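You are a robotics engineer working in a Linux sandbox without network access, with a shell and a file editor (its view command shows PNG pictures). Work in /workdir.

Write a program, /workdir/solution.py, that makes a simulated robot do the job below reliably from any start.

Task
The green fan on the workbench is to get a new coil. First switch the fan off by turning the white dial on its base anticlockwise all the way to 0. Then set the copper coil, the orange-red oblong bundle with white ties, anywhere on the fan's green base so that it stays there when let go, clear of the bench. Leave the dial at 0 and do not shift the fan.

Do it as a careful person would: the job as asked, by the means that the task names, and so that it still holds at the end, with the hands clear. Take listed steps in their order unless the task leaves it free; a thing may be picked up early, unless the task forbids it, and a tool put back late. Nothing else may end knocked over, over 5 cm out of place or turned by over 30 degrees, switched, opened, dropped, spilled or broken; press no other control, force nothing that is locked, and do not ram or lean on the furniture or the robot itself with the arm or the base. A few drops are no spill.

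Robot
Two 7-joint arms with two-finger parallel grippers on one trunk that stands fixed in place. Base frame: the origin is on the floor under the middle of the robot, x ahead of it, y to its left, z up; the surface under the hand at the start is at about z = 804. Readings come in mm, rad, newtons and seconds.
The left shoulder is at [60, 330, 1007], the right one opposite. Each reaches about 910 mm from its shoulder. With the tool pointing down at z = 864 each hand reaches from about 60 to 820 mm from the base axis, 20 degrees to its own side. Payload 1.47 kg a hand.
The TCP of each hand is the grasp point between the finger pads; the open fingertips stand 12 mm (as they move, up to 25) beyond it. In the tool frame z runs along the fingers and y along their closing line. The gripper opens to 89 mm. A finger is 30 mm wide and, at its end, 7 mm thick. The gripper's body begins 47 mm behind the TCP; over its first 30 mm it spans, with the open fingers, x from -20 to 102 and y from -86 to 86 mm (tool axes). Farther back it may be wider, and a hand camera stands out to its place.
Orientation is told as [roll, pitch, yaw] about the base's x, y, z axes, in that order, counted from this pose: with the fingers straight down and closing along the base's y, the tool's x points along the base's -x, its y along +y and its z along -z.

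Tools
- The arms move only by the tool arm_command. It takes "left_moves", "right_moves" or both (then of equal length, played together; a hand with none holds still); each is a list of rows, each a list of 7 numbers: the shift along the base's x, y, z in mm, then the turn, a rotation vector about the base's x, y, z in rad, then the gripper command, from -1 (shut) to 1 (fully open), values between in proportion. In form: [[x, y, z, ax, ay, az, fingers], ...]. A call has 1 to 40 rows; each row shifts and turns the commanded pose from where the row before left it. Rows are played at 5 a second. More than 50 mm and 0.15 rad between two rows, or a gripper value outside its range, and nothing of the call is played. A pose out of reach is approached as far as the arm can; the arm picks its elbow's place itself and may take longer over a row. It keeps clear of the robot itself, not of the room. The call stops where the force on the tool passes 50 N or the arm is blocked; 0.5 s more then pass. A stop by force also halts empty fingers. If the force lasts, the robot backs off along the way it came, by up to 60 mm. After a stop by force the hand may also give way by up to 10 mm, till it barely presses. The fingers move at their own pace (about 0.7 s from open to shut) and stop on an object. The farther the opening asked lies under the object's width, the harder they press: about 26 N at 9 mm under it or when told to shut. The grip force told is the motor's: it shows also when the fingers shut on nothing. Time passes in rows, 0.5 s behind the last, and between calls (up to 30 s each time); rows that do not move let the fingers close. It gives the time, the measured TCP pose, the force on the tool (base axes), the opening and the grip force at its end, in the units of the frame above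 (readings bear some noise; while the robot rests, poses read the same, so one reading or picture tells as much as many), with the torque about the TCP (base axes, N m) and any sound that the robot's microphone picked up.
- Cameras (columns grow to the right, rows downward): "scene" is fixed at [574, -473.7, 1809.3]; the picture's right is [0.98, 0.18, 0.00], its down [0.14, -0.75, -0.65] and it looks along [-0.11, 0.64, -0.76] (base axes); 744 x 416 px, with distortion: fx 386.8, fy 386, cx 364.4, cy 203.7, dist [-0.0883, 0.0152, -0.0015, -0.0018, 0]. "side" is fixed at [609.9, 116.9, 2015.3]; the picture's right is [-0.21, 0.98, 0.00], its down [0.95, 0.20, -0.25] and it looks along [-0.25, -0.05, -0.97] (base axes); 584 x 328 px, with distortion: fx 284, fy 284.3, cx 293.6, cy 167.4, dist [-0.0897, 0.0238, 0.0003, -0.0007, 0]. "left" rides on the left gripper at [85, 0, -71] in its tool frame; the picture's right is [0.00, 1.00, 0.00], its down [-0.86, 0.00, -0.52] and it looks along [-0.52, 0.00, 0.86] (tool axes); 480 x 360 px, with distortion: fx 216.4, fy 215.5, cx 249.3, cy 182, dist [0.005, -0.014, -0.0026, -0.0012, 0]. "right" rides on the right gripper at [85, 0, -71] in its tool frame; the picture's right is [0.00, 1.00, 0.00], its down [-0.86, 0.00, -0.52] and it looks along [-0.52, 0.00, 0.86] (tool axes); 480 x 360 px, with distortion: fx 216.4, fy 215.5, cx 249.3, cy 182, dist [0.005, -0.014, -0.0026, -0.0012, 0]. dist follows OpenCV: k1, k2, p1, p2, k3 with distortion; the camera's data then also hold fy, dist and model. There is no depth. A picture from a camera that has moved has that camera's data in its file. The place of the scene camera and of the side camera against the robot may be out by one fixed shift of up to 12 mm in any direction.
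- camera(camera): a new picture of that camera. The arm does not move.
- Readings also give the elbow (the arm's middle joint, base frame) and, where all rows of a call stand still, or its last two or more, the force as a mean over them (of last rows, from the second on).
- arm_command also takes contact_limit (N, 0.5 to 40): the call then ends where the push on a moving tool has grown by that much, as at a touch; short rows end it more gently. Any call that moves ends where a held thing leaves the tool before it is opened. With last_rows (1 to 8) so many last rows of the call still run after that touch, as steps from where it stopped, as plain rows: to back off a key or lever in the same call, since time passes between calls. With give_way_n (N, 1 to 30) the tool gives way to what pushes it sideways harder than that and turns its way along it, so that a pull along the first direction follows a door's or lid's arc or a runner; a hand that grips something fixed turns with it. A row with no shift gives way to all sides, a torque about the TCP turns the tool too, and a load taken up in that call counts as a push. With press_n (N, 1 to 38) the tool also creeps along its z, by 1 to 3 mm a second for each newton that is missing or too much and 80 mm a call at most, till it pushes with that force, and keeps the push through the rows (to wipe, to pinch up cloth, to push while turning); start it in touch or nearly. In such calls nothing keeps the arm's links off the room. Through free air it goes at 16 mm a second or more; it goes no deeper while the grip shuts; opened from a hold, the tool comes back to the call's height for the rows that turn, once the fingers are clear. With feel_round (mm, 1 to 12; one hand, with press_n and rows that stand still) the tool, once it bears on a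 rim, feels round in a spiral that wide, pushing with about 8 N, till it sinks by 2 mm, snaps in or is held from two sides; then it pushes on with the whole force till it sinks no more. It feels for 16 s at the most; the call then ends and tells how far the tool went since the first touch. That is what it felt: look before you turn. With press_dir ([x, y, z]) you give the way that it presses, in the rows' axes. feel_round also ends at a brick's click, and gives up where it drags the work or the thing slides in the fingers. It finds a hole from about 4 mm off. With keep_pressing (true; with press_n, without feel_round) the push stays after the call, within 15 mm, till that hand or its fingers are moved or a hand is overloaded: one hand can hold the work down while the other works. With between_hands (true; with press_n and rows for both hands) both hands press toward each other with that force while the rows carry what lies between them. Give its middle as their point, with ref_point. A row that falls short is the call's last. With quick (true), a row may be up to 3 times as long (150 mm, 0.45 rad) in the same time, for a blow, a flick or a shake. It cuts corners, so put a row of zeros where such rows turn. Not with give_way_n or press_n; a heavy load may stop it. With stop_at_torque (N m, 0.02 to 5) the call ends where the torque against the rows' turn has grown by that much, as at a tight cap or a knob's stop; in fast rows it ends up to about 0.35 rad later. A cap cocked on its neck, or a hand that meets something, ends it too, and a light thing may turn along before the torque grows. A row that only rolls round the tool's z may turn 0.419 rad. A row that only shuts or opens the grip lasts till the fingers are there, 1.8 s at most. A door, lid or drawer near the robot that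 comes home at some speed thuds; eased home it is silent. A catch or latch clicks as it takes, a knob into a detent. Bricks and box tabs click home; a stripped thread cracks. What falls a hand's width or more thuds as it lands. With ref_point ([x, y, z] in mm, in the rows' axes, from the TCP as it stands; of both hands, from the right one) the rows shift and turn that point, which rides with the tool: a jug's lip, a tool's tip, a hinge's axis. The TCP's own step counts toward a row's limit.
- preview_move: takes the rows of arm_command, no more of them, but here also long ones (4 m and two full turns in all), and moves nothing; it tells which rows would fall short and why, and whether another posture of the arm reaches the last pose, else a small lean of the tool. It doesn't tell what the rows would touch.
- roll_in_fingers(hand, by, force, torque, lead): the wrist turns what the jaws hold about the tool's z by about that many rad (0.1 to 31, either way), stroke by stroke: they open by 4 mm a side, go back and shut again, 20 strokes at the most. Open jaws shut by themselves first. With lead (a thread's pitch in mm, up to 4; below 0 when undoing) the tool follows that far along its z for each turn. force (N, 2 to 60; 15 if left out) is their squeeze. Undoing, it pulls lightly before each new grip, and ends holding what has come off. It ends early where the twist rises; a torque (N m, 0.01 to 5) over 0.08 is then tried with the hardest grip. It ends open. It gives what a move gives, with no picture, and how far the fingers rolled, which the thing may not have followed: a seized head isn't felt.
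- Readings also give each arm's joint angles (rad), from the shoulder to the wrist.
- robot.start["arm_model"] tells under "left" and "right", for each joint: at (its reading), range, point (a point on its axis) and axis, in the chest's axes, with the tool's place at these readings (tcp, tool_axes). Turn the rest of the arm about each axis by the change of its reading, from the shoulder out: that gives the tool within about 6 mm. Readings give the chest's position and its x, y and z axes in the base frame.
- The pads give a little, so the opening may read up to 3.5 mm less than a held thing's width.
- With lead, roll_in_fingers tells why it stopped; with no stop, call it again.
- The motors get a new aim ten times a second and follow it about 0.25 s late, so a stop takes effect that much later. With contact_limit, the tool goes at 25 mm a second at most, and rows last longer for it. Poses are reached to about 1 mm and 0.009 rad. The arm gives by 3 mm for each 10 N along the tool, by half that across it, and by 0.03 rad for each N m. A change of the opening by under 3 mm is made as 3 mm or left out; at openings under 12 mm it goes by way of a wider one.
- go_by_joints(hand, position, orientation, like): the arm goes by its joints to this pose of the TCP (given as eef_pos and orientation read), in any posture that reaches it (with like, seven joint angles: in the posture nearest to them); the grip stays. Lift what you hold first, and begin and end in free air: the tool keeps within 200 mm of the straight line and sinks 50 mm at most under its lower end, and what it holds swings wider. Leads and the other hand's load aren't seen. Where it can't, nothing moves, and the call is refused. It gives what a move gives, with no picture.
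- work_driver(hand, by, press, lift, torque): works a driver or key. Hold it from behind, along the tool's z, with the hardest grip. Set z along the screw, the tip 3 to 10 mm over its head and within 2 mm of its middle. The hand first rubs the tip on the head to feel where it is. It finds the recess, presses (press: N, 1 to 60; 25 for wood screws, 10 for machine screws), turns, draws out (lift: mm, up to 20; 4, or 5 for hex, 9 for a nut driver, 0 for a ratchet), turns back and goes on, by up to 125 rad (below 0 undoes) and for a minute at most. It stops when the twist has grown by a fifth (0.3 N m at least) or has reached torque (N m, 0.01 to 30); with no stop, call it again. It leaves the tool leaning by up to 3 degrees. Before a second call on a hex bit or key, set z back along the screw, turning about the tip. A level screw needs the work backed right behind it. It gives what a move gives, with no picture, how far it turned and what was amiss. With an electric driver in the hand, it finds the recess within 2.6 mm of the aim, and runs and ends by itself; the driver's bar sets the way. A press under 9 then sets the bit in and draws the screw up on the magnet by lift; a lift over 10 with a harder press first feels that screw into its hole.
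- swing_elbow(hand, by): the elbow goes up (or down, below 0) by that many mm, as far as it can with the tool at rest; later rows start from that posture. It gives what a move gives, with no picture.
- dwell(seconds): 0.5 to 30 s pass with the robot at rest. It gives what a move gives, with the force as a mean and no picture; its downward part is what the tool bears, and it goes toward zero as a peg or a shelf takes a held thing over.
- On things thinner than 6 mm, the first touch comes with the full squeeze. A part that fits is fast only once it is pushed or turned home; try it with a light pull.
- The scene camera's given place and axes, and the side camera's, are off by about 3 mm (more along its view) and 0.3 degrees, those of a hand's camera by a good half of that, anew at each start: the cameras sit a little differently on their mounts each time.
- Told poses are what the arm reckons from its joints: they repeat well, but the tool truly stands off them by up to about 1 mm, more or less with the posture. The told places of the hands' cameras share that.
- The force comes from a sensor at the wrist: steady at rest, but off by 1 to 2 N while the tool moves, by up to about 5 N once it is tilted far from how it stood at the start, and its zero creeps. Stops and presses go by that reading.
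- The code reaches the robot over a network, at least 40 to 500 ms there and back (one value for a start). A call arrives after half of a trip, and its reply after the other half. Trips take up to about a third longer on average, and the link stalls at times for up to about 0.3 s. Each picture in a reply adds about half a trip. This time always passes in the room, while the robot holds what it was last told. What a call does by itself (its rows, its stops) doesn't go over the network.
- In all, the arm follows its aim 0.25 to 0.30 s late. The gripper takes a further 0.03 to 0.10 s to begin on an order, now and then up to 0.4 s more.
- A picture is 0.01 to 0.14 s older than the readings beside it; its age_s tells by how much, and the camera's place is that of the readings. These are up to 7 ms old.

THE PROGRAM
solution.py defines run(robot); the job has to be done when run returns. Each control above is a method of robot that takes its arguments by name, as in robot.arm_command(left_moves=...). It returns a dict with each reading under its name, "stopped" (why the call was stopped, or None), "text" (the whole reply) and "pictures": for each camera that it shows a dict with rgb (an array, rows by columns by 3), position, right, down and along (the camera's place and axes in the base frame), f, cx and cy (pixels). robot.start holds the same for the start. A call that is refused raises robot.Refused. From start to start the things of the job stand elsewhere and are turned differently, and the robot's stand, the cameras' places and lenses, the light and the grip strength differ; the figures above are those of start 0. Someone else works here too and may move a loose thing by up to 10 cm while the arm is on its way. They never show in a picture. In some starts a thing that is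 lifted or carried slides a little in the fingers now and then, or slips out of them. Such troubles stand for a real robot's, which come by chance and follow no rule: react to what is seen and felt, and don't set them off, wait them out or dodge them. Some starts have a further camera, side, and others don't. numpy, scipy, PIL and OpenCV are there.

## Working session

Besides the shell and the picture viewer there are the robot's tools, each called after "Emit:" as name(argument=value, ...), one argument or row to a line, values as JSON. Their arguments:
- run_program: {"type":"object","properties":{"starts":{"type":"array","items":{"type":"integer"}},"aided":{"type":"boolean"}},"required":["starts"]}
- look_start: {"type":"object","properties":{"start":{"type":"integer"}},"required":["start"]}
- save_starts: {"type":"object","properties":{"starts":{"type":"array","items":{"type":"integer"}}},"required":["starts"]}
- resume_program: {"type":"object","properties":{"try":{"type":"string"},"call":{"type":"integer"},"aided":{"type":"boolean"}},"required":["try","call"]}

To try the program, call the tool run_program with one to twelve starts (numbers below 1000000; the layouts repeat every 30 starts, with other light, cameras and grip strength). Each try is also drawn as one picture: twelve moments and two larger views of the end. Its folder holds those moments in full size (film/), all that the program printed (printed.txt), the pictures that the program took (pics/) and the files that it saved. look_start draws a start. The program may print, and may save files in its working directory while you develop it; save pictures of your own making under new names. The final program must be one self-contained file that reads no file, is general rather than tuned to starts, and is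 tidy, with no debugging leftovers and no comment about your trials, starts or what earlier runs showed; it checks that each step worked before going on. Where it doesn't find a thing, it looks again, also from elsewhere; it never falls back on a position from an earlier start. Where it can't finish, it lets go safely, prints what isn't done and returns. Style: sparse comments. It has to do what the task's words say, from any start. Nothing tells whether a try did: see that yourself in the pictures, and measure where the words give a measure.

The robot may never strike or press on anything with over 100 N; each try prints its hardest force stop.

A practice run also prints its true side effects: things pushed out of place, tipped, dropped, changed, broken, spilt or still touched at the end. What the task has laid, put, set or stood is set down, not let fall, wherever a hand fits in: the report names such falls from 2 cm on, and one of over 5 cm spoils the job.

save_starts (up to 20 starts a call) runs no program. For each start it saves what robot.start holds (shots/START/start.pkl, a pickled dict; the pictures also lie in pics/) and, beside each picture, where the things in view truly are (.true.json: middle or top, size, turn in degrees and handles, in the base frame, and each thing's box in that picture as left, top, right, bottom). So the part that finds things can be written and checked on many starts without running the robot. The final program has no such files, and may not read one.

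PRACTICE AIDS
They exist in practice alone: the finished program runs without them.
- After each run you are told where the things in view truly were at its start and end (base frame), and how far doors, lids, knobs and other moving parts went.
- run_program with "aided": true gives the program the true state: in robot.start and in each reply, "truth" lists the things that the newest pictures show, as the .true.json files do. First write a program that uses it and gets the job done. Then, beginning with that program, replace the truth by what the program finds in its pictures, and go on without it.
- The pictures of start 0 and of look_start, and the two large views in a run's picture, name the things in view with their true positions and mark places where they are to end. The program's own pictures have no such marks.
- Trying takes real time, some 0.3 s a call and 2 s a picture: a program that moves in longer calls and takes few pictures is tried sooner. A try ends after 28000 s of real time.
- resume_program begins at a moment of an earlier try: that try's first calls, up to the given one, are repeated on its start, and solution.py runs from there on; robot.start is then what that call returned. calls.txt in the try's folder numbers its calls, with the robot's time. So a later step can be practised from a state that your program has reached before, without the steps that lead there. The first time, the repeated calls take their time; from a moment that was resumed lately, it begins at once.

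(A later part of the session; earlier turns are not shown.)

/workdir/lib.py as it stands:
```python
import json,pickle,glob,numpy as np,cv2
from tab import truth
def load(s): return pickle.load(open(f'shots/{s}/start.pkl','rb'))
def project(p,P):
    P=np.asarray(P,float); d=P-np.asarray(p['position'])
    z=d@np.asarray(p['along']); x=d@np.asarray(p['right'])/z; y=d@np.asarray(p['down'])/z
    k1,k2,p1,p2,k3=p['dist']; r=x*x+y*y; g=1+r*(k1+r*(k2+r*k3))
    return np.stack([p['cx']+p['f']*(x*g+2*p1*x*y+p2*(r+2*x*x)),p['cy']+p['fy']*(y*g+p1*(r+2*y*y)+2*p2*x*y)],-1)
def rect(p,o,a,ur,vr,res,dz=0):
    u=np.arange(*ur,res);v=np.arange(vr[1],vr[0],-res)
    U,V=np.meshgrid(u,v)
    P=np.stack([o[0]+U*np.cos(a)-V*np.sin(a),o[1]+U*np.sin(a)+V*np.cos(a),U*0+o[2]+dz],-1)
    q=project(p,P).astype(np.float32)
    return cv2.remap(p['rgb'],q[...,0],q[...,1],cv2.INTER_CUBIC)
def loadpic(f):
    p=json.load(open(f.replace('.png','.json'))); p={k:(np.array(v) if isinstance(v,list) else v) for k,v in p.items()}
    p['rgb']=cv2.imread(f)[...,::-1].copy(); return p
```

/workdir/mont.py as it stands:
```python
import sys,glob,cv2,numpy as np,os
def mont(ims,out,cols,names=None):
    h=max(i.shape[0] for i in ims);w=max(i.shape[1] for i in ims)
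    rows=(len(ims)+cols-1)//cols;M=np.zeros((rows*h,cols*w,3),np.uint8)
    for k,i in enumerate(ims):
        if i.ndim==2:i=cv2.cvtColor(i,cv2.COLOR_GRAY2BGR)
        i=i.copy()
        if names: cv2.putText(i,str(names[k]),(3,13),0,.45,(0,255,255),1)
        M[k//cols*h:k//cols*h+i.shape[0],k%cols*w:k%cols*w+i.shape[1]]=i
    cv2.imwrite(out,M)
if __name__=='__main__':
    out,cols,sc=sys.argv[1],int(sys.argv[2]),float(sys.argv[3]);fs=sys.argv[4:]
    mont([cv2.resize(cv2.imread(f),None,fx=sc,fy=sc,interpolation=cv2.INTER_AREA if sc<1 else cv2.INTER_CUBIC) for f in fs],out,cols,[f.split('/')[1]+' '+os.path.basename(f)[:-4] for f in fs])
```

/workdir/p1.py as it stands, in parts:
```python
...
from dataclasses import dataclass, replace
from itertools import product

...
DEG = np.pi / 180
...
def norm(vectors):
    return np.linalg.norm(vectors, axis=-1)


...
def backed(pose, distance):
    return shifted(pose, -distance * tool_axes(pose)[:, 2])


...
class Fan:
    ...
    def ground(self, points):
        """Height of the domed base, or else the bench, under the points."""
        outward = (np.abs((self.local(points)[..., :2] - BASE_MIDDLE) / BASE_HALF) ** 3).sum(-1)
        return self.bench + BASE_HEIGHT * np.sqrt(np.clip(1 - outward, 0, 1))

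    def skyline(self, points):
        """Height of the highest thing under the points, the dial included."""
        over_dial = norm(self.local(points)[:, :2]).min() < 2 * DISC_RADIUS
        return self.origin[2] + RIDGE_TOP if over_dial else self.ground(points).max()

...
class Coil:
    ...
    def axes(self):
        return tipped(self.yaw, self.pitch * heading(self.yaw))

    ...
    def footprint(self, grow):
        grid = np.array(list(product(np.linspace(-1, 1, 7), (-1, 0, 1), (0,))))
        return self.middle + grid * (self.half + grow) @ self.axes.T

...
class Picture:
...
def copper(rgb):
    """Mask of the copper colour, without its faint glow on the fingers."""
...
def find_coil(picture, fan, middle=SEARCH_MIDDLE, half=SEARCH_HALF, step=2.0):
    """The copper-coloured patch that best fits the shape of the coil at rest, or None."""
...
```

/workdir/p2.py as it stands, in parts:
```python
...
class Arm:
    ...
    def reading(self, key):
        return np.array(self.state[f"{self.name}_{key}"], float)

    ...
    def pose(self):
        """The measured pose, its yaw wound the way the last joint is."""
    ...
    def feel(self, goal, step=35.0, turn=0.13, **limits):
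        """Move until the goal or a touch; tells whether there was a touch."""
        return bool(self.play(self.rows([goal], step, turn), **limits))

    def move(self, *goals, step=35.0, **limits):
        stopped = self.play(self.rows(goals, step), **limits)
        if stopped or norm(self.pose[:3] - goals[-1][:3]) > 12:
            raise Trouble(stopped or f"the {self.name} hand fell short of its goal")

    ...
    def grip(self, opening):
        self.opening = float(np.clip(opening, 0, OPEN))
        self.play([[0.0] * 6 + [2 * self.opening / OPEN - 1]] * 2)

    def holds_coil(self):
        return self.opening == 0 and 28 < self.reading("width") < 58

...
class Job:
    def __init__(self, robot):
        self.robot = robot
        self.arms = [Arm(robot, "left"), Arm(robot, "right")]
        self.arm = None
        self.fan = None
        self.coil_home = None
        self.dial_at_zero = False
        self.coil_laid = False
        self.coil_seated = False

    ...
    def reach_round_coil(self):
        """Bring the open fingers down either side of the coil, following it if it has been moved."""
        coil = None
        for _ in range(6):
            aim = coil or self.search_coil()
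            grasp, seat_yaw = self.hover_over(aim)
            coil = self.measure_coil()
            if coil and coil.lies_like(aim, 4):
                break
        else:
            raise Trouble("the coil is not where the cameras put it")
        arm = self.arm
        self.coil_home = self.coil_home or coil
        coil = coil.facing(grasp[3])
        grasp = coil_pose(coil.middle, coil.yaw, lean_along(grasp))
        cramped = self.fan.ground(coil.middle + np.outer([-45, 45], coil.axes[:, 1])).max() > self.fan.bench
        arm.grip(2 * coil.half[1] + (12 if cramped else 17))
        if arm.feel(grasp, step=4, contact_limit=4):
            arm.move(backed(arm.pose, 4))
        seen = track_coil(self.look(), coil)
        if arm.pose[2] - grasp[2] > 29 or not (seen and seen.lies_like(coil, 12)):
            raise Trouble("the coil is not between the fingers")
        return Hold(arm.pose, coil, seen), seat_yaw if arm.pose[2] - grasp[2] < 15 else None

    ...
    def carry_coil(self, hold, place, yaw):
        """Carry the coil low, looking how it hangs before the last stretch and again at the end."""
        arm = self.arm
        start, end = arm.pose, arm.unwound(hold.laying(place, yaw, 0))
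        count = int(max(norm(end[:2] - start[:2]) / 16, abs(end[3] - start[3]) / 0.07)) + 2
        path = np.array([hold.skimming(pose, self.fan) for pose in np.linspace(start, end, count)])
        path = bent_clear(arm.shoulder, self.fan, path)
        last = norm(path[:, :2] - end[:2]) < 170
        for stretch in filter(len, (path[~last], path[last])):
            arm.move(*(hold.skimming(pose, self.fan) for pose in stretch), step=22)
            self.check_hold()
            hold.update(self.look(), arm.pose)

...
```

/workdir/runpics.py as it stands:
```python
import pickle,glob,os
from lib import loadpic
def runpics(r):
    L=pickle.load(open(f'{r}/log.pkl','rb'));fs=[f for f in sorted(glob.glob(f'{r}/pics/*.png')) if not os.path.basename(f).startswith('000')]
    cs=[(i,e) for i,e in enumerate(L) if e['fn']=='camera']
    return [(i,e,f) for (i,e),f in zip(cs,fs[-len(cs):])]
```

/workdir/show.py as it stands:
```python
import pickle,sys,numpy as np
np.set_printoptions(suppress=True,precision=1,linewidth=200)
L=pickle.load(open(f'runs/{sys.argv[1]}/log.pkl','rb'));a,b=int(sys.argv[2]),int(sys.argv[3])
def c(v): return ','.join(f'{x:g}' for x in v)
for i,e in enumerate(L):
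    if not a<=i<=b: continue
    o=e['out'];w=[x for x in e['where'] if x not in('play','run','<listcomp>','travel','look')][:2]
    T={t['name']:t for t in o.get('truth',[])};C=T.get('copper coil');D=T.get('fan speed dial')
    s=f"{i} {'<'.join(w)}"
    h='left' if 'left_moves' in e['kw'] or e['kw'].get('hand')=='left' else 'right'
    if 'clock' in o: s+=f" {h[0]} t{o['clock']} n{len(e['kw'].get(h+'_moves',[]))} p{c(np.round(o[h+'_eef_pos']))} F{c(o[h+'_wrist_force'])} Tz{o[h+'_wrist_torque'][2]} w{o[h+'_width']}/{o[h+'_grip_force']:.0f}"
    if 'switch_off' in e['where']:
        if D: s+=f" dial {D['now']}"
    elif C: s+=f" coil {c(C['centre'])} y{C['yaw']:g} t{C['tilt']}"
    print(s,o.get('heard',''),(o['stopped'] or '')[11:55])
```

Emit:
run_program(
  starts=[1,2,3,9,10,11,8,14],
  aided=true,
)

```text
start 1: the program ran to its end; ended at 125 s after 82 calls; force stops 0; side effects: none; picture: runs/016_start1/film.png
truly, at the start (base frame, mm): fan speed dial middle [621.0, 32.0, 875.0], turned to 80.0 degrees (shut 0.0, open 120.0); copper coil middle [367.0, -94.0, 826.0], turned 137.0 degrees; floor fan middle [673.0, 78.0, 1008.0], turned 107.0 degrees
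truly, at the end (base frame, mm): fan speed dial middle [621.0, 32.0, 875.0], turned to 0.0 degrees (shut 0.0, open 120.0); copper coil middle [668.0, 81.0, 884.0], turned -115.0 degrees; floor fan middle [673.0, 78.0, 1008.0], turned 107.0 degrees
truly, parts that move: fan speed dial turns from 0 (shut) to 120 (open) degrees: 80 at the start, 0 to 80 on the way, 0 at the end; left bench drawer slides from 0 (shut) to 320 (open) mm: 0 at the start, 0 to 0 on the way, 0 at the end; fan rotor turns from 0 (shut) to 360 (open) degrees: 86656 at the start, 86656 to 253979 on the way, 253979 at the end; fan head turns from 0 (shut) to -24 (open) degrees: -0.2 at the start, -0.2 to -0.2 on the way, -0.2 at the end; middle bench drawer slides from 0 (shut) to 320 (open) mm: 0 at the start, 0 to 0 on the way, 0 at the end
Setback: TEST set down at 60
The dial is at 0.
The coil lies on the fan's base.

start 2: the program ran to its end; ended at 162 s after 91 calls; force stops 0; side effects: none; picture: runs/016_start2/film.png
truly, at the start (base frame, mm): fan speed dial middle [607.0, 127.0, 874.0], turned to 80.0 degrees (shut 0.0, open 120.0); copper coil middle [362.0, -21.0, 826.0], turned -172.0 degrees; floor fan middle [675.0, 144.0, 1007.0], turned 80.0 degrees
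truly, at the end (base frame, mm): fan speed dial middle [607.0, 127.0, 874.0], turned to 0.0 degrees (shut 0.0, open 120.0); copper coil middle [668.0, 153.0, 884.0], turned -143.0 degrees; floor fan middle [675.0, 144.0, 1007.0], turned 80.0 degrees
truly, parts that move: fan speed dial turns from 0 (shut) to 120 (open) degrees: 80 at the start, 0 to 80 on the way, 0 at the end; left bench drawer slides from 0 (shut) to 320 (open) mm: 0 at the start, 0 to 0 on the way, 0 at the end; fan rotor turns from 0 (shut) to 360 (open) degrees: 96164.4 at the start, 96164.4 to 317912 on the way, 317912 at the end; fan head turns from 0 (shut) to -24 (open) degrees: -0.2 at the start, -0.2 to -0.2 on the way, -0.2 at the end; middle bench drawer slides from 0 (shut) to 320 (open) mm: 0 at the start, 0 to 0 on the way, 0 at the end
Setback: TEST set down at 90
The dial is at 0.
The coil lies on the fan's base.

start 3: the program ran to its end; ended at 248 s after 169 calls; force stops 0; side effects: raw lining was pushed out of place; picture: runs/016_start3/film.png
truly, at the start (base frame, mm): fan speed dial middle [518.0, 105.0, 869.0], turned to 80.0 degrees (shut 0.0, open 120.0); copper coil middle [450.0, -133.0, 820.0], turned -29.0 degrees; floor fan middle [580.0, 137.0, 1002.0], turned 93.0 degrees; fan rotor middle [681.0, 133.0, 1338.0], turned to 45308.4 degrees (shut 0.0, open 360.0)
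truly, at the end (base frame, mm): fan speed dial middle [518.0, 105.0, 869.0], turned to 0.0 degrees (shut 0.0, open 120.0); copper coil middle [578.0, 138.0, 878.0], turned 51.0 degrees; floor fan middle [580.0, 137.0, 1002.0], turned 93.0 degrees
truly, parts that move: fan speed dial turns from 0 (shut) to 120 (open) degrees: 80 at the start, 0 to 80 on the way, 0 at the end; fan rotor turns from 0 (shut) to 360 (open) degrees: 45308.4 at the start, 45308.4 to 273296 on the way, 273296 at the end; left bench drawer slides from 0 (shut) to 320 (open) mm: 0 at the start, 0 to 0 on the way, 0 at the end; fan head turns from 0 (shut) to -24 (open) degrees: -0.2 at the start, -0.2 to -0.2 on the way, -0.2 at the end
Setback: TEST set down at 120
Setback: stopped in row 5 (left hand): the held thing left the tool; the commanded pose is now the measured one
Setback: the coil slid in the fingers
Setback: stopped in row 4 (left hand): the held thing left the tool; the commanded pose is now the measured one
The dial is at 0.
The coil lies on the fan's base.

start 9: the program ran to its end; ended at 126 s after 100 calls; force stops 0; side effects: none; picture: runs/016_start9/film.png
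truly, at the start (base frame, mm): fan speed dial middle [480.0, 161.0, 868.0], turned to 80.0 degrees (shut 0.0, open 120.0); copper coil middle [388.0, -132.0, 819.0], turned 175.0 degrees; floor fan middle [531.0, 208.0, 1001.0], turned 107.0 degrees; fan rotor middle [630.0, 229.0, 1336.0], turned to 45970.5 degrees (shut 0.0, open 360.0); fan head middle [657.0, 295.0, 1304.0], turned to -0.2 degrees (shut 0.0, open -24.0)
truly, at the end (base frame, mm): fan speed dial middle [480.0, 161.0, 868.0], turned to 0.0 degrees (shut 0.0, open 120.0); copper coil middle [529.0, 209.0, 877.0], turned -115.0 degrees; floor fan middle [531.0, 208.0, 1001.0], turned 107.0 degrees; fan rotor middle [630.0, 229.0, 1336.0], turned to 254749.8 degrees (shut 0.0, open 360.0); fan head middle [657.0, 295.0, 1304.0], turned to -0.2 degrees (shut 0.0, open -24.0)
truly, parts that move: fan speed dial turns from 0 (shut) to 120 (open) degrees: 80 at the start, -0 to 80 on the way, 0 at the end; fan rotor turns from 0 (shut) to 360 (open) degrees: 45970.5 at the start, 45970.5 to 254750 on the way, 254750 at the end; fan head turns from 0 (shut) to -24 (open) degrees: -0.2 at the start, -0.2 to -0.2 on the way, -0.2 at the end; left bench drawer slides from 0 (shut) to 320 (open) mm: 0 at the start, 0 to 0 on the way, 0 at the end; middle bench drawer slides from 0 (shut) to 320 (open) mm: 0 at the start, 0 to 0 on the way, 0 at the end
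Setback: TEST set down at 145
The dial is at 0.
The coil lies on the fan's base.

start 10: the program ran to its end; ended at 193 s after 156 calls; force stops 0; side effects: none; picture: runs/016_start10/film.png
truly, at the start (base frame, mm): fan speed dial middle [530.0, 121.0, 873.0], turned to 80.0 degrees (shut 0.0, open 120.0); copper coil middle [375.0, -98.0, 824.0], turned -1.0 degrees; floor fan middle [593.0, 150.0, 1006.0], turned 90.0 degrees; fan rotor middle [694.0, 142.0, 1341.0], turned to 44887.0 degrees (shut 0.0, open 360.0)
truly, at the end (base frame, mm): fan speed dial middle [530.0, 121.0, 873.0], turned to 0.0 degrees (shut 0.0, open 120.0); copper coil middle [591.0, 151.0, 882.0], turned 49.0 degrees; floor fan middle [593.0, 150.0, 1006.0], turned 90.0 degrees
truly, parts that move: fan speed dial turns from 0 (shut) to 120 (open) degrees: 80 at the start, -0 to 80 on the way, 0 at the end; fan rotor turns from 0 (shut) to 360 (open) degrees: 44887 at the start, 44887 to 254846 on the way, 254846 at the end; left bench drawer slides from 0 (shut) to 320 (open) mm: 0 at the start, 0 to 0 on the way, 0 at the end; fan head turns from 0 (shut) to -24 (open) degrees: -0.2 at the start, -0.2 to -0.2 on the way, -0.2 at the end
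Setback: TEST set down at 165
Setback: the coil is not between the fingers
Setback: the coil is not between the fingers
Setback: the coil is not in the fingers
The dial is at 0.
The coil lies on the fan's base.

start 11: the program ran to its end; ended at 149 s after 85 calls; force stops 0; side effects: none; picture: runs/016_start11/film.png
truly, at the start (base frame, mm): fan speed dial middle [542.0, 41.0, 865.0], turned to 80.0 degrees (shut 0.0, open 120.0); copper coil middle [295.0, -178.0, 817.0], turned -46.0 degrees; floor fan middle [607.0, 65.0, 998.0], turned 85.0 degrees; fan rotor middle [707.0, 48.0, 1334.0], turned to 44586.1 degrees (shut 0.0, open 360.0)
truly, at the end (base frame, mm): fan speed dial middle [542.0, 41.0, 865.0], turned to 0.0 degrees (shut 0.0, open 120.0); copper coil middle [603.0, 71.0, 881.0], turned 37.0 degrees; floor fan middle [607.0, 65.0, 998.0], turned 85.0 degrees
truly, parts that move: fan speed dial turns from 0 (shut) to 120 (open) degrees: 80 at the start, 0 to 80 on the way, 0 at the end; fan rotor turns from 0 (shut) to 360 (open) degrees: 44586.1 at the start, 44586.1 to 285419 on the way, 285419 at the end; left bench drawer slides from 0 (shut) to 320 (open) mm: 0 at the start, 0 to 0 on the way, 0 at the end; middle bench drawer slides from 0 (shut) to 320 (open) mm: 0 at the start, 0 to 0 on the way, 0 at the end; fan head turns from 0 (shut) to -24 (open) degrees: -0.2 at the start, -0.2 to -0.2 on the way, -0.2 at the end
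Setback: TEST set down at 185
The dial is at 0.
The coil lies on the fan's base.

start 8: the program ran to its end; ended at 185 s after 136 calls; force stops 0; side effects: none; picture: runs/016_start8/film.png
truly, at the start (base frame, mm): fan speed dial middle [458.0, 122.0, 869.0], turned to 80.0 degrees (shut 0.0, open 120.0); copper coil middle [284.0, -109.0, 820.0], turned -137.0 degrees; floor fan middle [519.0, 156.0, 1002.0], turned 94.0 degrees; fan rotor middle [620.0, 154.0, 1337.0], turned to 45489.0 degrees (shut 0.0, open 360.0); fan head middle [661.0, 212.0, 1305.0], turned to -0.2 degrees (shut 0.0, open -24.0)
truly, at the end (base frame, mm): fan speed dial middle [458.0, 122.0, 869.0], turned to 0.0 degrees (shut 0.0, open 120.0); copper coil middle [516.0, 158.0, 878.0], turned -128.0 degrees; floor fan middle [519.0, 156.0, 1002.0], turned 94.0 degrees; fan rotor middle [620.0, 154.0, 1337.0], turned to 260691.8 degrees (shut 0.0, open 360.0); fan head middle [661.0, 212.0, 1305.0], turned to -0.2 degrees (shut 0.0, open -24.0)
truly, parts that move: fan speed dial turns from 0 (shut) to 120 (open) degrees: 80 at the start, 0 to 80 on the way, 0 at the end; fan rotor turns from 0 (shut) to 360 (open) degrees: 45489 at the start, 45489 to 260692 on the way, 260692 at the end; fan head turns from 0 (shut) to -24 (open) degrees: -0.2 at the start, -0.2 to -0.2 on the way, -0.2 at the end; left bench drawer slides from 0 (shut) to 320 (open) mm: 0 at the start, 0 to 0 on the way, 0 at the end; middle bench drawer slides from 0 (shut) to 320 (open) mm: 0 at the start, 0 to 0 on the way, 0 at the end
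Setback: the coil slid in the fingers
Setback: TEST set down at 35
Setback: the coil is not in the fingers
The dial is at 0.
The coil lies on the fan's base.

start 14: the program ran to its end; ended at 184 s after 116 calls; force stops 0; side effects: none; picture: runs/016_start14/film.png
truly, at the start (base frame, mm): fan speed dial middle [584.0, 97.0, 873.0], turned to 80.0 degrees (shut 0.0, open 120.0); copper coil middle [330.0, -20.0, 824.0], turned 157.0 degrees; floor fan middle [652.0, 111.0, 1006.0], turned 76.0 degrees
truly, at the end (base frame, mm): fan speed dial middle [584.0, 97.0, 873.0], turned to 0.0 degrees (shut 0.0, open 120.0); copper coil middle [649.0, 114.0, 882.0], turned -146.0 degrees; floor fan middle [652.0, 111.0, 1006.0], turned 76.0 degrees
truly, parts that move: fan speed dial turns from 0 (shut) to 120 (open) degrees: 80 at the start, 0 to 80 on the way, 0 at the end; left bench drawer slides from 0 (shut) to 320 (open) mm: 0 at the start, 0 to 0 on the way, 0 at the end; fan rotor turns from 0 (shut) to 360 (open) degrees: 91831.5 at the start, 91831.5 to 304011 on the way, 304011 at the end; fan head turns from 0 (shut) to -24 (open) degrees: -0.2 at the start, -0.2 to -0.2 on the way, -0.2 at the end
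Setback: TEST set down at 200
The dial is at 0.
The coil lies on the fan's base.
```

```bash
cd /workdir && python3 audit.py '016*'
```

```text
016_start1 n83 t124 Fmax 3.7@66 |l Tz-0.05 err[0.7 1.7 0.6] d-0.0 |l Fz-2.1 rel[ 0.  0. -1.] tilt1>0 at[66.2  0.9 17.4]
     ['TEST set down at 60']
016_start10 n157 t193 Fmax 4.3@137 |l Tz-0.04 err[-0.2 -0.5  0.1] d-0.0 |l Fz-2.0 rel[ 0.  0. -1.] tilt1>0 at[68.4 -1.9 17.9]
     ['TEST set down at 165', 'the coil is not between the fingers', 'the coil is not between the fingers', 'the coil is not in the fingers']
016_start11 n86 t149 Fmax 2.7@39 |l Tz-0.04 err[ 0.3  0.8 -0.1] d-0.0 |l Fz-2.0 rel[ 0.  1. -1.] tilt90>90 at[67.3  2.7 24.1]
     ['TEST set down at 185']
016_start14 n117 t184 Fmax 3.4@98 |l Tz-0.08 err[ 0.6  0.5 -0.7] d-0.0 |l Fz-2.6 rel[ 1.  0. -1.] tilt0>0 at[-276.1  -46.9  -40.3] |l Fz-2.1 rel[ 0.  0. -1.] tilt0>0 at[66.5 -0.1 17.7]
     ['TEST set down at 200']
016_start2 n92 t162 Fmax 2.9@73 |l Tz-0.04 err[ 1.  -0.1 -0.3] d-0.0 |l Fz-2.2 rel[ 0.  0. -2.] tilt2>0 at[65.1  7.2 18.3]
     ['TEST set down at 90']
016_start3 n170 t248 Fmax 3.5@40 |l Tz-0.06 err[ 0.5 -0.7 -0.5] d-0.0 STOP@74 STOP@127 |l Fz-2.6 rel[ 0.  0. -3.] tilt2>0 at[68.4 -1.5 17.5]
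     ['TEST set down at 120', 'stopped in row 5 (left hand): the held thing left t', 'the coil slid in the fingers', 'stopped in row 4 (left hand): the held thing left t']
016_start8 n137 t185 Fmax 2.9@119 |l Tz-0.04 err[ 0.5  0.9 -0.5] d-0.0 |l Fz-1.9 rel[ 0.  0. -1.] tilt1>0 at[67.4 -0.8 18.5]
     ['the coil slid in the fingers', 'TEST set down at 35', 'the coil is not in the fingers']
016_start9 n101 t126 Fmax 3.5@88 |l Tz-0.03 err[-0.3  1.   0.1] d-0.0 |l Fz-2.8 rel[ -1.   0. -10.] tilt10>0 at[68.1 -1.7 17.9]
     ['TEST set down at 145']
```

```bash
cd /workdir && cat > brief.py <<'E'
import pickle,sys,numpy as np
from p1 import *
L=pickle.load(open(f'runs/{sys.argv[1]}/log.pkl','rb'));a,b=int(sys.argv[2]),int(sys.argv[3])
def c(v): return ','.join(f'{x:.0f}' for x in v)
last=None
for i,e in enumerate(L):
    if not a<=i<=b or e['fn']!='arm_command': continue
    o=e['out'];w=[x for x in e['where'] if x not in('play','run','<listcomp>','travel','look')][:2]
    C={t['name']:t for t in o.get('truth',[])}.get('copper coil')
    h='left' if 'left_moves' in e['kw'] else 'right'
    cs=C and f"coil {c(C['centre'])} y{C['yaw']:g} t{C['tilt']}"
    if cs==last and not o['stopped'] and w[0]!='feel' or (cs==last and w[1]=='let_go' and not o['stopped']): continue
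    print(i,w[0],w[1][:5],h[0],c(o[h+'_eef_pos']),c(np.array(o[h+'_orientation'])[1:]/DEG),'F',c(o[h+'_wrist_force']),f"w{o[h+'_width']:.0f}",cs if cs!=last else '','*' if o['stopped'] else '')
    last=cs
E
python3 brief.py 016_start3 40 170; python3 - <<'E'
import pickle,numpy as np
L=pickle.load(open('runs/016_start3/log.pkl','rb'))
seen=set()
for i,e in enumerate(L):
    for t in e['out'].get('truth',[]):
        if 'lining' in t['name'] and t['centre'][0]<600:
            k=(t['name'],tuple(np.round(np.array(t['centre'])/3).tolist()),round(t['yaw']/3))
            if k not in seen: print(i,t['name'],t['centre'],t['yaw'],t['tilt']);seen.add(k)
from runpics import *
from mont import mont
import cv2
P=[(i,f) for i,e,f in runpics('runs/016_start3') if i>30 and 'search' not in e['where'] and 'inspect' not in e['where']]
print([i for i,f in P])
mont([cv2.resize(cv2.imread(f),None,fx=.5,fy=.5,interpolation=cv2.INTER_AREA) for i,f in P][:24],'v/a.png',6,[i for i,f in P])
E
```

```text
40 move lift_ l 452,-126,861 30,62 F -0,0,-4 w48 coil 449,-133,848 y-29 t0 
42 move carry l 452,-126,868 30,62 F 0,0,-3 w48 coil 449,-133,856 y-29 t0 
44 move carry l 524,37,948 30,109 F 0,0,-3 w48 coil 526,30,925 y19 t2 
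46 feel let_g l 524,36,925 30,109 F -0,0,-3 w48 coil 526,29,901 y19 t1 *
47 grip let_g l 524,36,926 30,109 F -0,0,0 w60 coil 563,-22,845 y28 t23 
68 feel reach l 557,-13,860 30,120 F 0,-0,1 w60  *
71 grip lift_ l 555,-12,864 30,120 F 1,-2,2 w48 coil 562,-23,847 y30 t22 
72 move lift_ l 555,-11,890 30,120 F 0,0,-3 w48 coil 561,-22,873 y30 t23 
74 move carry l 549,7,959 30,123 F 0,0,0 w0 coil 546,-41,842 y26 t20 *
95 feel reach l 540,-34,864 30,119 F 0,0,0 w66  
97 grip lift_ l 540,-35,865 30,119 F 1,1,2 w48 coil 545,-43,842 y30 t21 
98 move lift_ l 541,-35,893 30,119 F 0,0,0 w48 coil 542,-43,842 y28 t20 
100 feel let_g l 541,-36,894 30,119 F 0,-0,1 w0 coil 530,-51,840 y31 t19 *
122 feel reach l 523,-46,849 30,125 F 0,0,0 w66  
124 grip lift_ l 523,-47,849 30,125 F 0,-1,2 w48 coil 528,-55,840 y35 t18 
125 move lift_ l 522,-45,876 30,125 F 1,0,-3 w48 coil 528,-53,867 y35 t18 
127 move carry l 523,-36,932 30,126 F 1,1,0 w6 coil 498,-72,820 y57 t0 *
148 feel reach l 490,-71,835 30,148 F 0,-1,1 w66  
150 grip lift_ l 490,-71,835 30,148 F 0,1,0 w48 coil 496,-75,821 y58 t0 
151 move lift_ l 490,-70,862 30,148 F 0,0,-3 w48 coil 496,-74,848 y58 t0 
153 move carry l 506,-28,919 30,147 F 0,0,-3 w48 coil 513,-32,905 y56 t0 
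155 move carry l 572,143,956 30,141 F 0,0,-2 w48 coil 578,138,939 y51 t0 
157 move lay_c l 572,143,938 32,140 F 1,-0,-3 w48 coil 578,138,921 y50 t2 
158 feel lay_c l 572,143,898 32,141 F 0,0,-3 w48 coil 578,138,881 y51 t2 *
159 grip lay_c l 572,143,898 32,141 F 0,0,0 w62 coil 578,138,878 y51 t0 
6 clutch lining [542.0, -120.0, 809.0] -72.0 0
6 clutch lining [583.0, -111.0, 812.0] -92.0 90
6 clutch lining [552.0, -200.0, 812.0] -104.0 90
74 clutch lining [585.0, -116.0, 812.0] -101.0 90
100 clutch lining [537.0, -124.0, 809.0] -62.0 0
124 clutch lining [534.0, -126.0, 809.0] -55.0 0
127 clutch lining [528.0, -135.0, 809.0] -38.0 0
150 clutch lining [528.0, -137.0, 809.0] -36.0 0
[32, 35, 38, 41, 43, 45, 63, 66, 70, 73, 90, 93, 96, 99, 117, 120, 123, 126, 143, 146, 149, 152, 154, 156]
```

View /workdir/v/a.png

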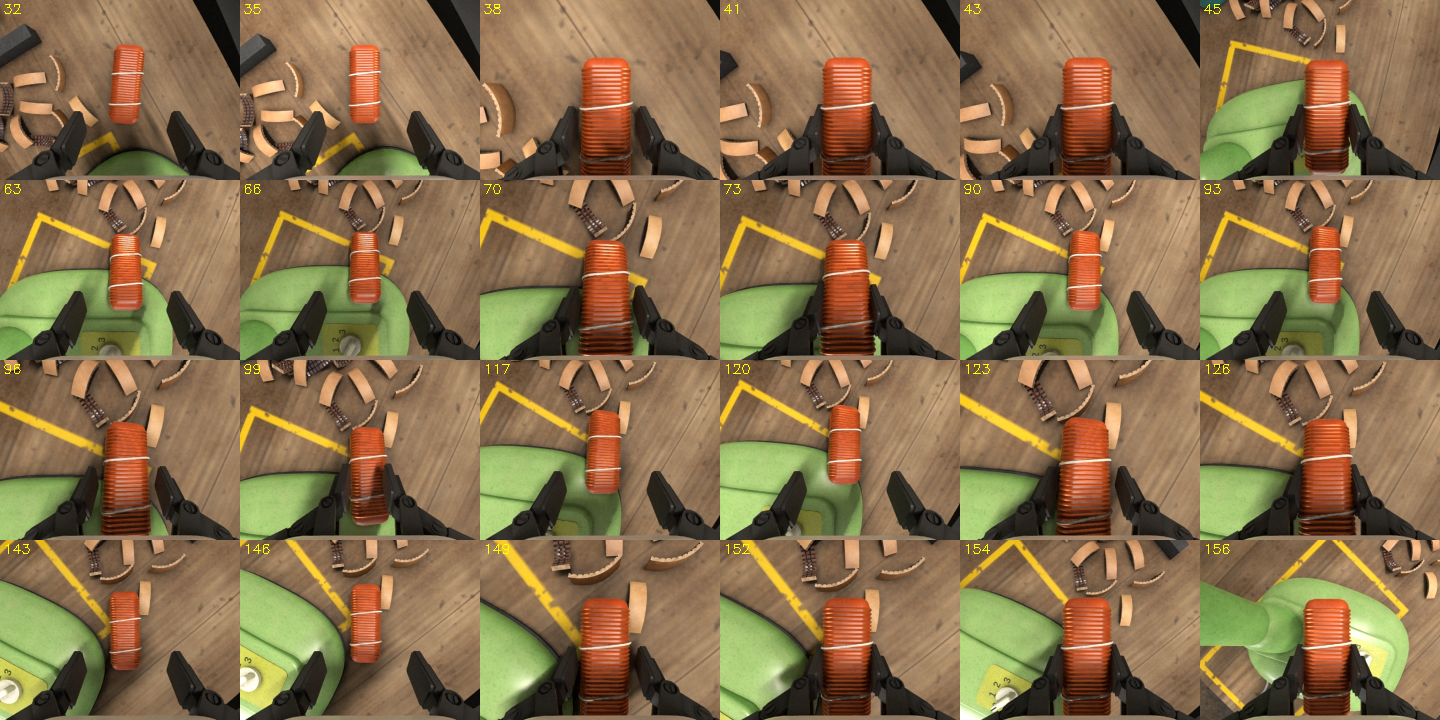

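```bash
cd /workdir && python3 brief.py 016_start10 44 142; echo; python3 brief.py 016_start8 64 124; echo; python3 brief.py 016_start9 42 98; python3 - <<'E'
from runpics import *
from mont import mont
from p1 import *
import cv2
np.set_printoptions(suppress=True,precision=0,linewidth=170)
ims=[];n=[]
for r,a,b in(('10',46,140),('8',68,120),('9',44,90)):
  k=0
  for i,e,f in runpics('runs/016_start'+r):
    if not(a<i<b and 'search' not in e['where'] and 'inspect' not in e['where']): continue
    if 'measure_coil' in e['where']:
        fan=Fan(np.array(e['fan'][0]),e['fan'][1]);p=Picture(loadpic(f));c=find_coil(p,fan,p.position,260,1.);C={t['name']:t for t in e['out']['truth']}['copper coil']
        print(r,i,c and np.r_[c.middle-C['centre'],c.misfit*10,c.half[2],c.pitch/DEG],C['tilt'],end='; ')
    else:
        ims.append(cv2.resize(cv2.imread(f),None,fx=.6,fy=.6,interpolation=cv2.INTER_AREA));n.append(f'{r} {i}')
mont(ims[:15],'v/a.png',5,n)
E
```

```text
44 feel let_g l 482,32,895 30,113 F 1,0,-2 w48 coil 485,25,881 y23 t1 *
45 grip let_g l 481,32,895 30,113 F -1,-0,0 w60 coil 485,12,857 y4 t30 
46 feel let_g l 470,58,943 30,113 F 0,0,0 w60 coil 483,10,855 y-1 t32 
66 feel reach l 481,38,900 30,99 F 0,0,0 w60 coil 481,7,854 y-1 t33 *
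88 feel reach l 478,30,895 30,100 F -1,-1,1 w61 coil 479,3,853 y1 t33 *
89 move reach l 478,34,897 30,100 F -0,-0,0 w61 coil 478,4,853 y1 t33 
110 feel reach l 477,14,872 30,101 F -0,1,0 w60 coil 479,2,852 y3 t33 *
111 move reach l 476,16,875 30,101 F -1,0,0 w61 coil 479,2,852 y3 t32 
113 grip lift_ l 476,16,875 30,101 F -0,0,0 w59 coil 480,2,852 y3 t33 
114 grip let_g l 476,16,875 30,101 F 0,0,0 w72 coil 475,-1,847 y11 t25 
115 feel let_g l 472,44,923 30,101 F 0,0,0 w72 coil 475,-1,847 y9 t24 
134 feel reach l 473,11,867 30,105 F -0,1,1 w60 coil 475,-2,847 y11 t24 *
137 grip lift_ l 472,13,872 30,105 F -1,-0,4 w53 coil 477,-3,848 y12 t19 
138 move lift_ l 471,14,897 30,105 F 0,1,-3 w49 coil 476,-1,867 y15 t13 
140 move carry l 472,14,975 30,105 F 0,1,-3 w49 coil 477,-2,945 y15 t13 
142 move carry l 580,162,976 30,138 F 0,1,-2 w49 coil 592,152,947 y48 t13 

65 grip lift_ l 286,-99,834 30,133 F 0,1,2 w48 coil 291,-104,820 y-137 t0 
66 move lift_ l 286,-99,862 30,133 F -0,0,-2 w48 coil 290,-104,848 y-137 t0 
68 move carry l 377,7,910 30,137 F 0,1,-2 w48 coil 382,1,894 y-134 t0 
70 move carry l 488,137,959 30,141 F -0,0,-2 w48 coil 493,132,939 y-129 t1 
72 feel let_g l 488,137,920 30,141 F 0,1,-1 w48 coil 493,132,899 y-129 t1 *
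73 grip let_g l 488,138,920 30,141 F 2,1,1 w60 coil 496,133,891 y-127 t18 
74 feel let_g l 466,155,967 30,141 F 0,0,1 w60 coil 499,144,887 y-125 t30 
75 grip let_g l 466,155,967 30,141 F 0,1,1 w89 coil 500,146,887 y-121 t28 
94 feel reach l 495,152,893 30,149 F 0,0,2 w61 coil 501,147,887 y-122 t27 
96 grip lift_ l 495,152,893 30,149 F -0,1,1 w59 coil 501,148,887 y-121 t27 
117 feel reach l 497,154,892 30,149 F 0,0,1 w61 coil 502,148,878 y-128 t0 
119 grip lift_ l 497,154,892 30,149 F -0,0,3 w48 coil 503,149,878 y-121 t0 
120 move lift_ l 496,155,919 30,149 F 0,0,-2 w48 coil 502,150,905 y-121 t0 
122 move carry l 511,163,950 30,142 F 0,0,-2 w48 coil 517,157,936 y-128 t1 
124 move lay_c l 511,163,926 27,142 F 0,0,-2 w48 coil 516,158,911 y-128 t3 

43 feel let_g l 468,82,893 30,128 F 0,-0,-2 w48 coil 472,77,878 y-142 t1 *
44 grip let_g l 468,82,893 30,128 F 0,-0,0 w60 coil 486,39,849 y-161 t29 
78 feel reach l 482,43,863 30,111 F 1,-2,1 w60 coil 488,36,848 y-160 t28 *
81 grip lift_ l 481,45,867 30,111 F 2,-2,1 w48 coil 486,34,849 y-159 t28 
82 move lift_ l 481,46,893 30,112 F 0,-0,-3 w48 coil 486,35,873 y-158 t28 
84 move carry l 481,46,957 30,112 F 0,-0,-3 w48 coil 485,35,937 y-158 t28 
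86 move carry l 519,214,981 30,155 F 0,-0,-3 w48 coil 530,209,961 y-115 t28 
88 move lay_c l 514,216,944 47,155 F -0,-0,-4 w48 coil 530,209,928 y-115 t11 
89 feel lay_c l 514,217,903 47,155 F 0,-0,-3 w48 coil 530,209,887 y-115 t10 *
90 grip lay_c l 514,217,903 47,155 F 0,-0,0 w60 coil 529,209,877 y-115 t0 
10 61 [  2.   2.  -2.  11.  18. -16.] 32; 10 64 [  2.   2.  -2.  11.  18. -17.] 32; 10 83 [  2.   2.  -2.  12.  18. -14.] 33; 10 86 [  2.   2.  -2.  13.  18. -15.] 33; 10 105 [  1.   1.  -2.  13.  18. -12.] 33; 10 108 [  1.   1.  -2.  14.  18. -12.] 33; 10 129 [ 1.  2. -1.  8. 18. -9.] 24; 10 132 [ 1.  2. -2.  9. 18. -8.] 24; 8 89 [ 2.  4. -6. 11. 18. -1.] 28; 8 92 [ 2.  4. -7. 11. 18.  0.] 28; 8 112 [ 3.  4. -7. 11. 18. -1.] 27; 8 115 [ 2.  4. -8. 12. 18.  1.] 27; 9 59 None 29; 9 66 None 29; 9 73 [  0.  -2.  -2.   9.  18. -27.] 29; 9 76 [ -1.  -2.  -2.  10.  18. -25.] 29; 
```

View /workdir/v/a.png

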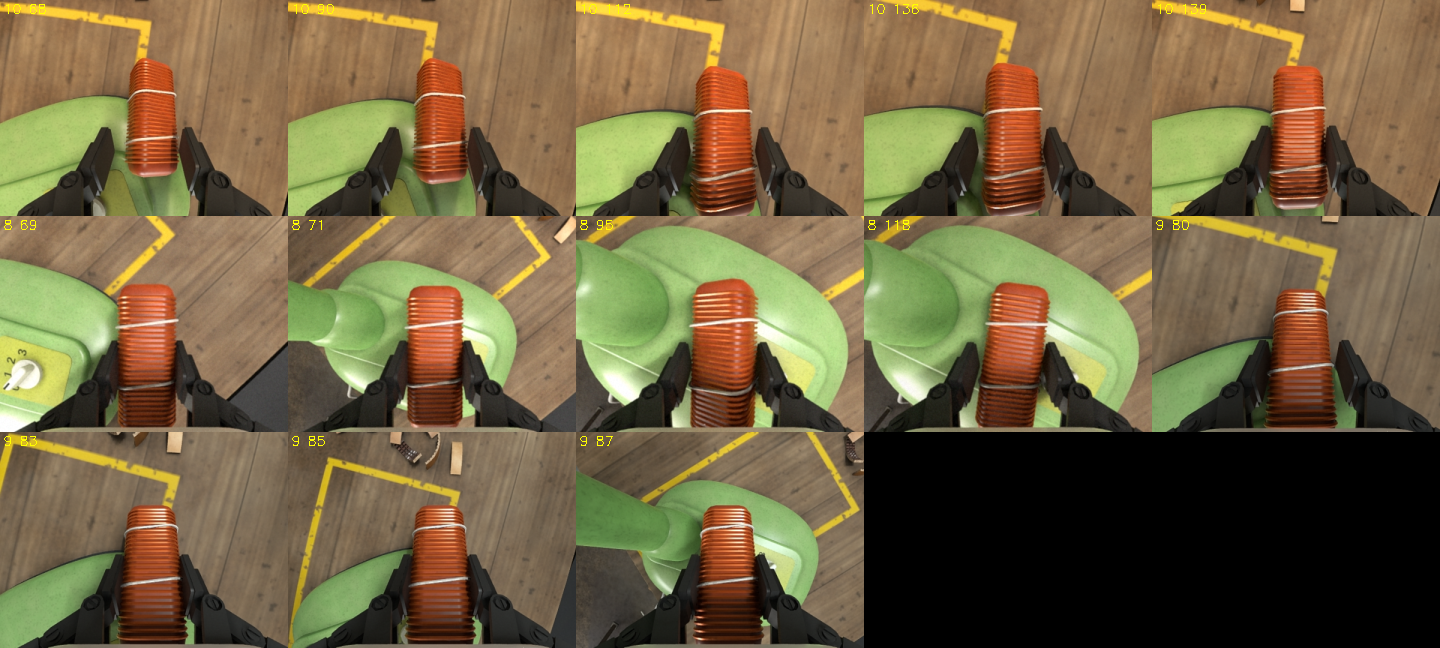

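```bash
cd /workdir && python3 brief.py 016_start14 42 76; echo; python3 brief.py 016_start11 42 76; python3 - <<'E'
from runpics import *
from mont import mont
import cv2
ims=[];n=[]
for r,a,b in(('14',46,72),('11',46,72)):
  for i,e,f in runpics('runs/016_start'+r):
    if not(a<i<b and 'search' not in e['where'] and 'inspect' not in e['where']): continue
    ims.append(cv2.resize(cv2.imread(f),None,fx=.6,fy=.6,interpolation=cv2.INTER_AREA));n.append(f'{r} {i}')
mont(ims[:8],'v/a.png',4,n)
E
```

```text
42 move carry l 467,42,920 30,92 F 0,0,-3 w48 coil 466,35,907 y-179 t0 
44 feel let_g l 468,42,871 30,91 F 1,0,-3 w48 coil 467,35,858 y-179 t1 *
45 grip let_g l 466,42,871 30,91 F -2,-0,-1 w60 coil 464,34,845 y179 t21 
46 feel let_g l 466,69,919 30,91 F 0,0,0 w60 coil 452,40,824 y-169 t0 
65 feel reach l 451,60,863 30,102 F -1,-1,1 w60  *
68 grip lift_ l 450,63,866 30,102 F 1,-0,-0 w48 coil 453,40,825 y-169 t0 
69 move lift_ l 450,63,894 30,102 F 0,-0,-3 w48 coil 454,40,852 y-169 t0 
71 move carry l 338,3,902 30,68 F 0,0,-3 w48 coil 328,-18,861 y157 t0 
73 move lay_c l 339,5,898 31,68 F 0,-0,-3 w48 coil 328,-17,857 y157 t2 
74 feel lay_c l 339,5,866 31,68 F 0,0,-3 w48 coil 328,-17,825 y157 t0 *
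75 grip lay_c l 339,5,866 31,68 F 0,0,-0 w60 coil 329,-17,824 y157 t0 

43 feel let_g l 462,-42,889 30,92 F 0,-0,-2 w48 coil 462,-48,874 y2 t0 *
44 grip let_g l 462,-42,889 30,92 F 0,-0,1 w60 coil 396,-63,823 y-159 t90 
64 feel reach l 396,-58,837 30,111 F 0,-0,1 w52  
66 grip lift_ l 395,-58,837 30,111 F -0,0,2 w36 coil 397,-63,823 y42 t90 
67 move lift_ l 395,-57,865 30,111 F 0,-0,-2 w36 coil 396,-62,850 y-12 t90 
69 move carry l 446,-25,921 30,117 F 0,-0,-2 w36 coil 448,-30,904 y90 t90 
71 move carry l 599,74,963 30,133 F -0,-0,-2 w36 coil 603,70,942 y136 t90 
73 move lay_c l 599,74,950 30,133 F 0,-0,-2 w36 coil 603,70,929 y135 t90 
74 feel lay_c l 599,74,903 30,133 F 0,-0,-2 w36 coil 603,70,882 y128 t90 *
75 grip lay_c l 600,74,903 30,133 F 0,-0,1 w48 coil 603,71,881 y37 t90 
```

View /workdir/v/a.png

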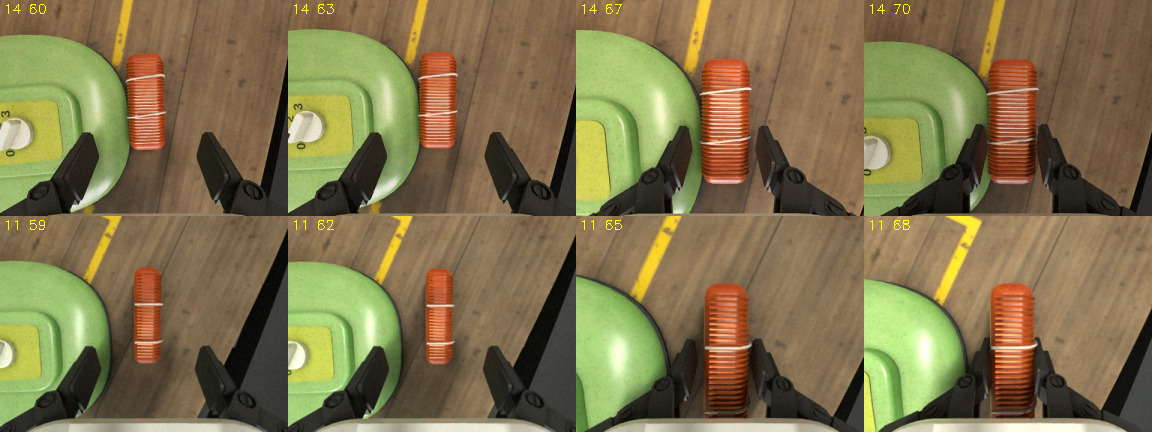

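```bash
cd /workdir && python3 - <<'E'
s=open('p2.py').read()
def rep(a,b):
    global s
    assert s.count(a)==1,a
    s=s.replace(a,b)
rep('''28 < self.reading("width") < 58''','''28 < self.reading("width") < 65''')
rep('''        cramped = self.fan.ground(coil.middle + np.outer([-45, 45], coil.axes[:, 1])).max() > self.fan.bench
        arm.grip(2 * coil.half[1] + (12 if cramped else 17))
        if arm.feel(grasp, step=4, contact_limit=4):
            arm.move(backed(arm.pose, 4))
''','''        # By the base the jaws may lack room or the coil may lie rolled, so the opening varies from go to go.
        by_base = self.fan.skyline(coil.footprint(20)) > self.fan.bench
        arm.grip(2 * coil.half[1] + (next(self.jaw_margins) if by_base else 17))
        if arm.feel(grasp, step=4, contact_limit=4):
            arm.move(backed(arm.pose, 2))
''')
rep("arm.pose[2] - grasp[2] > 29","arm.pose[2] - grasp[2] > 31")
rep('''        self.coil_home = None
''','''        self.coil_home = None
        self.jaw_margins = cycle((13, 24, 9))
''')
rep('''        """Carry the coil low, looking how it hangs before the last stretch and again at the end."""''','''        """Carry the coil low, looking how it hangs before it passes over the fan and again at the end."""''')
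rep('''        last = norm(path[:, :2] - end[:2]) < 170
        for stretch in filter(len, (path[~last], path[last])):
''','''        climb = np.argmax(path[:, 2] > path[0, 2] + 1)
        for stretch in np.split(path, [climb]) if climb > 3 else [path]:
''')
open('p2.py','w').write(s)
E
sed -i 's/^from itertools import product/from itertools import cycle, product/' p1.py
python3 show.py 016_start9 52 74 | grep hover | cut -c1-120;  python3 - <<'E'
from runpics import *
from mont import mont
from p1 import *
import cv2
ims=[];n=[]
np.set_printoptions(suppress=True,precision=1,linewidth=170)
for i,e,f in runpics('runs/016_start9'):
    if i in(59,66,73): 
        p=Picture(loadpic(f));im=cv2.imread(f);cv2.drawContours(im,cv2.findContours(copper(p.rgb),1,1)[0],-1,(255,255,0),1);ims.append(cv2.resize(im,None,fx=.8,fy=.8,interpolation=cv2.INTER_AREA));n.append(i)
mont(ims,'v/a.png',3,n)
E
```

```text
57 can_move<hover_over coil 486,39,849 y-161 t29  
58 move<hover_over l t83.8 n24 p479,98,922 F0.3,-0.3,-0.1 Tz-0.01 w88.3/0 coil 486,39,849 y-161 t29  
64 can_move<hover_over coil 486,39,849 y-161 t29  
65 move<hover_over l t85.5 n1 p480,98,921 F-0.2,0.2,0.1 Tz0.03 w88.3/0 coil 486,39,849 y-161 t29  
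71 can_move<hover_over coil 486,39,849 y-161 t29  
72 move<hover_over l t88.3 n6 p445,82,917 F-0.2,0.1,0 Tz0.01 w88.3/0 coil 486,39,849 y-161 t29  
74 can_move<hover_over coil 486,39,849 y-161 t29  
```

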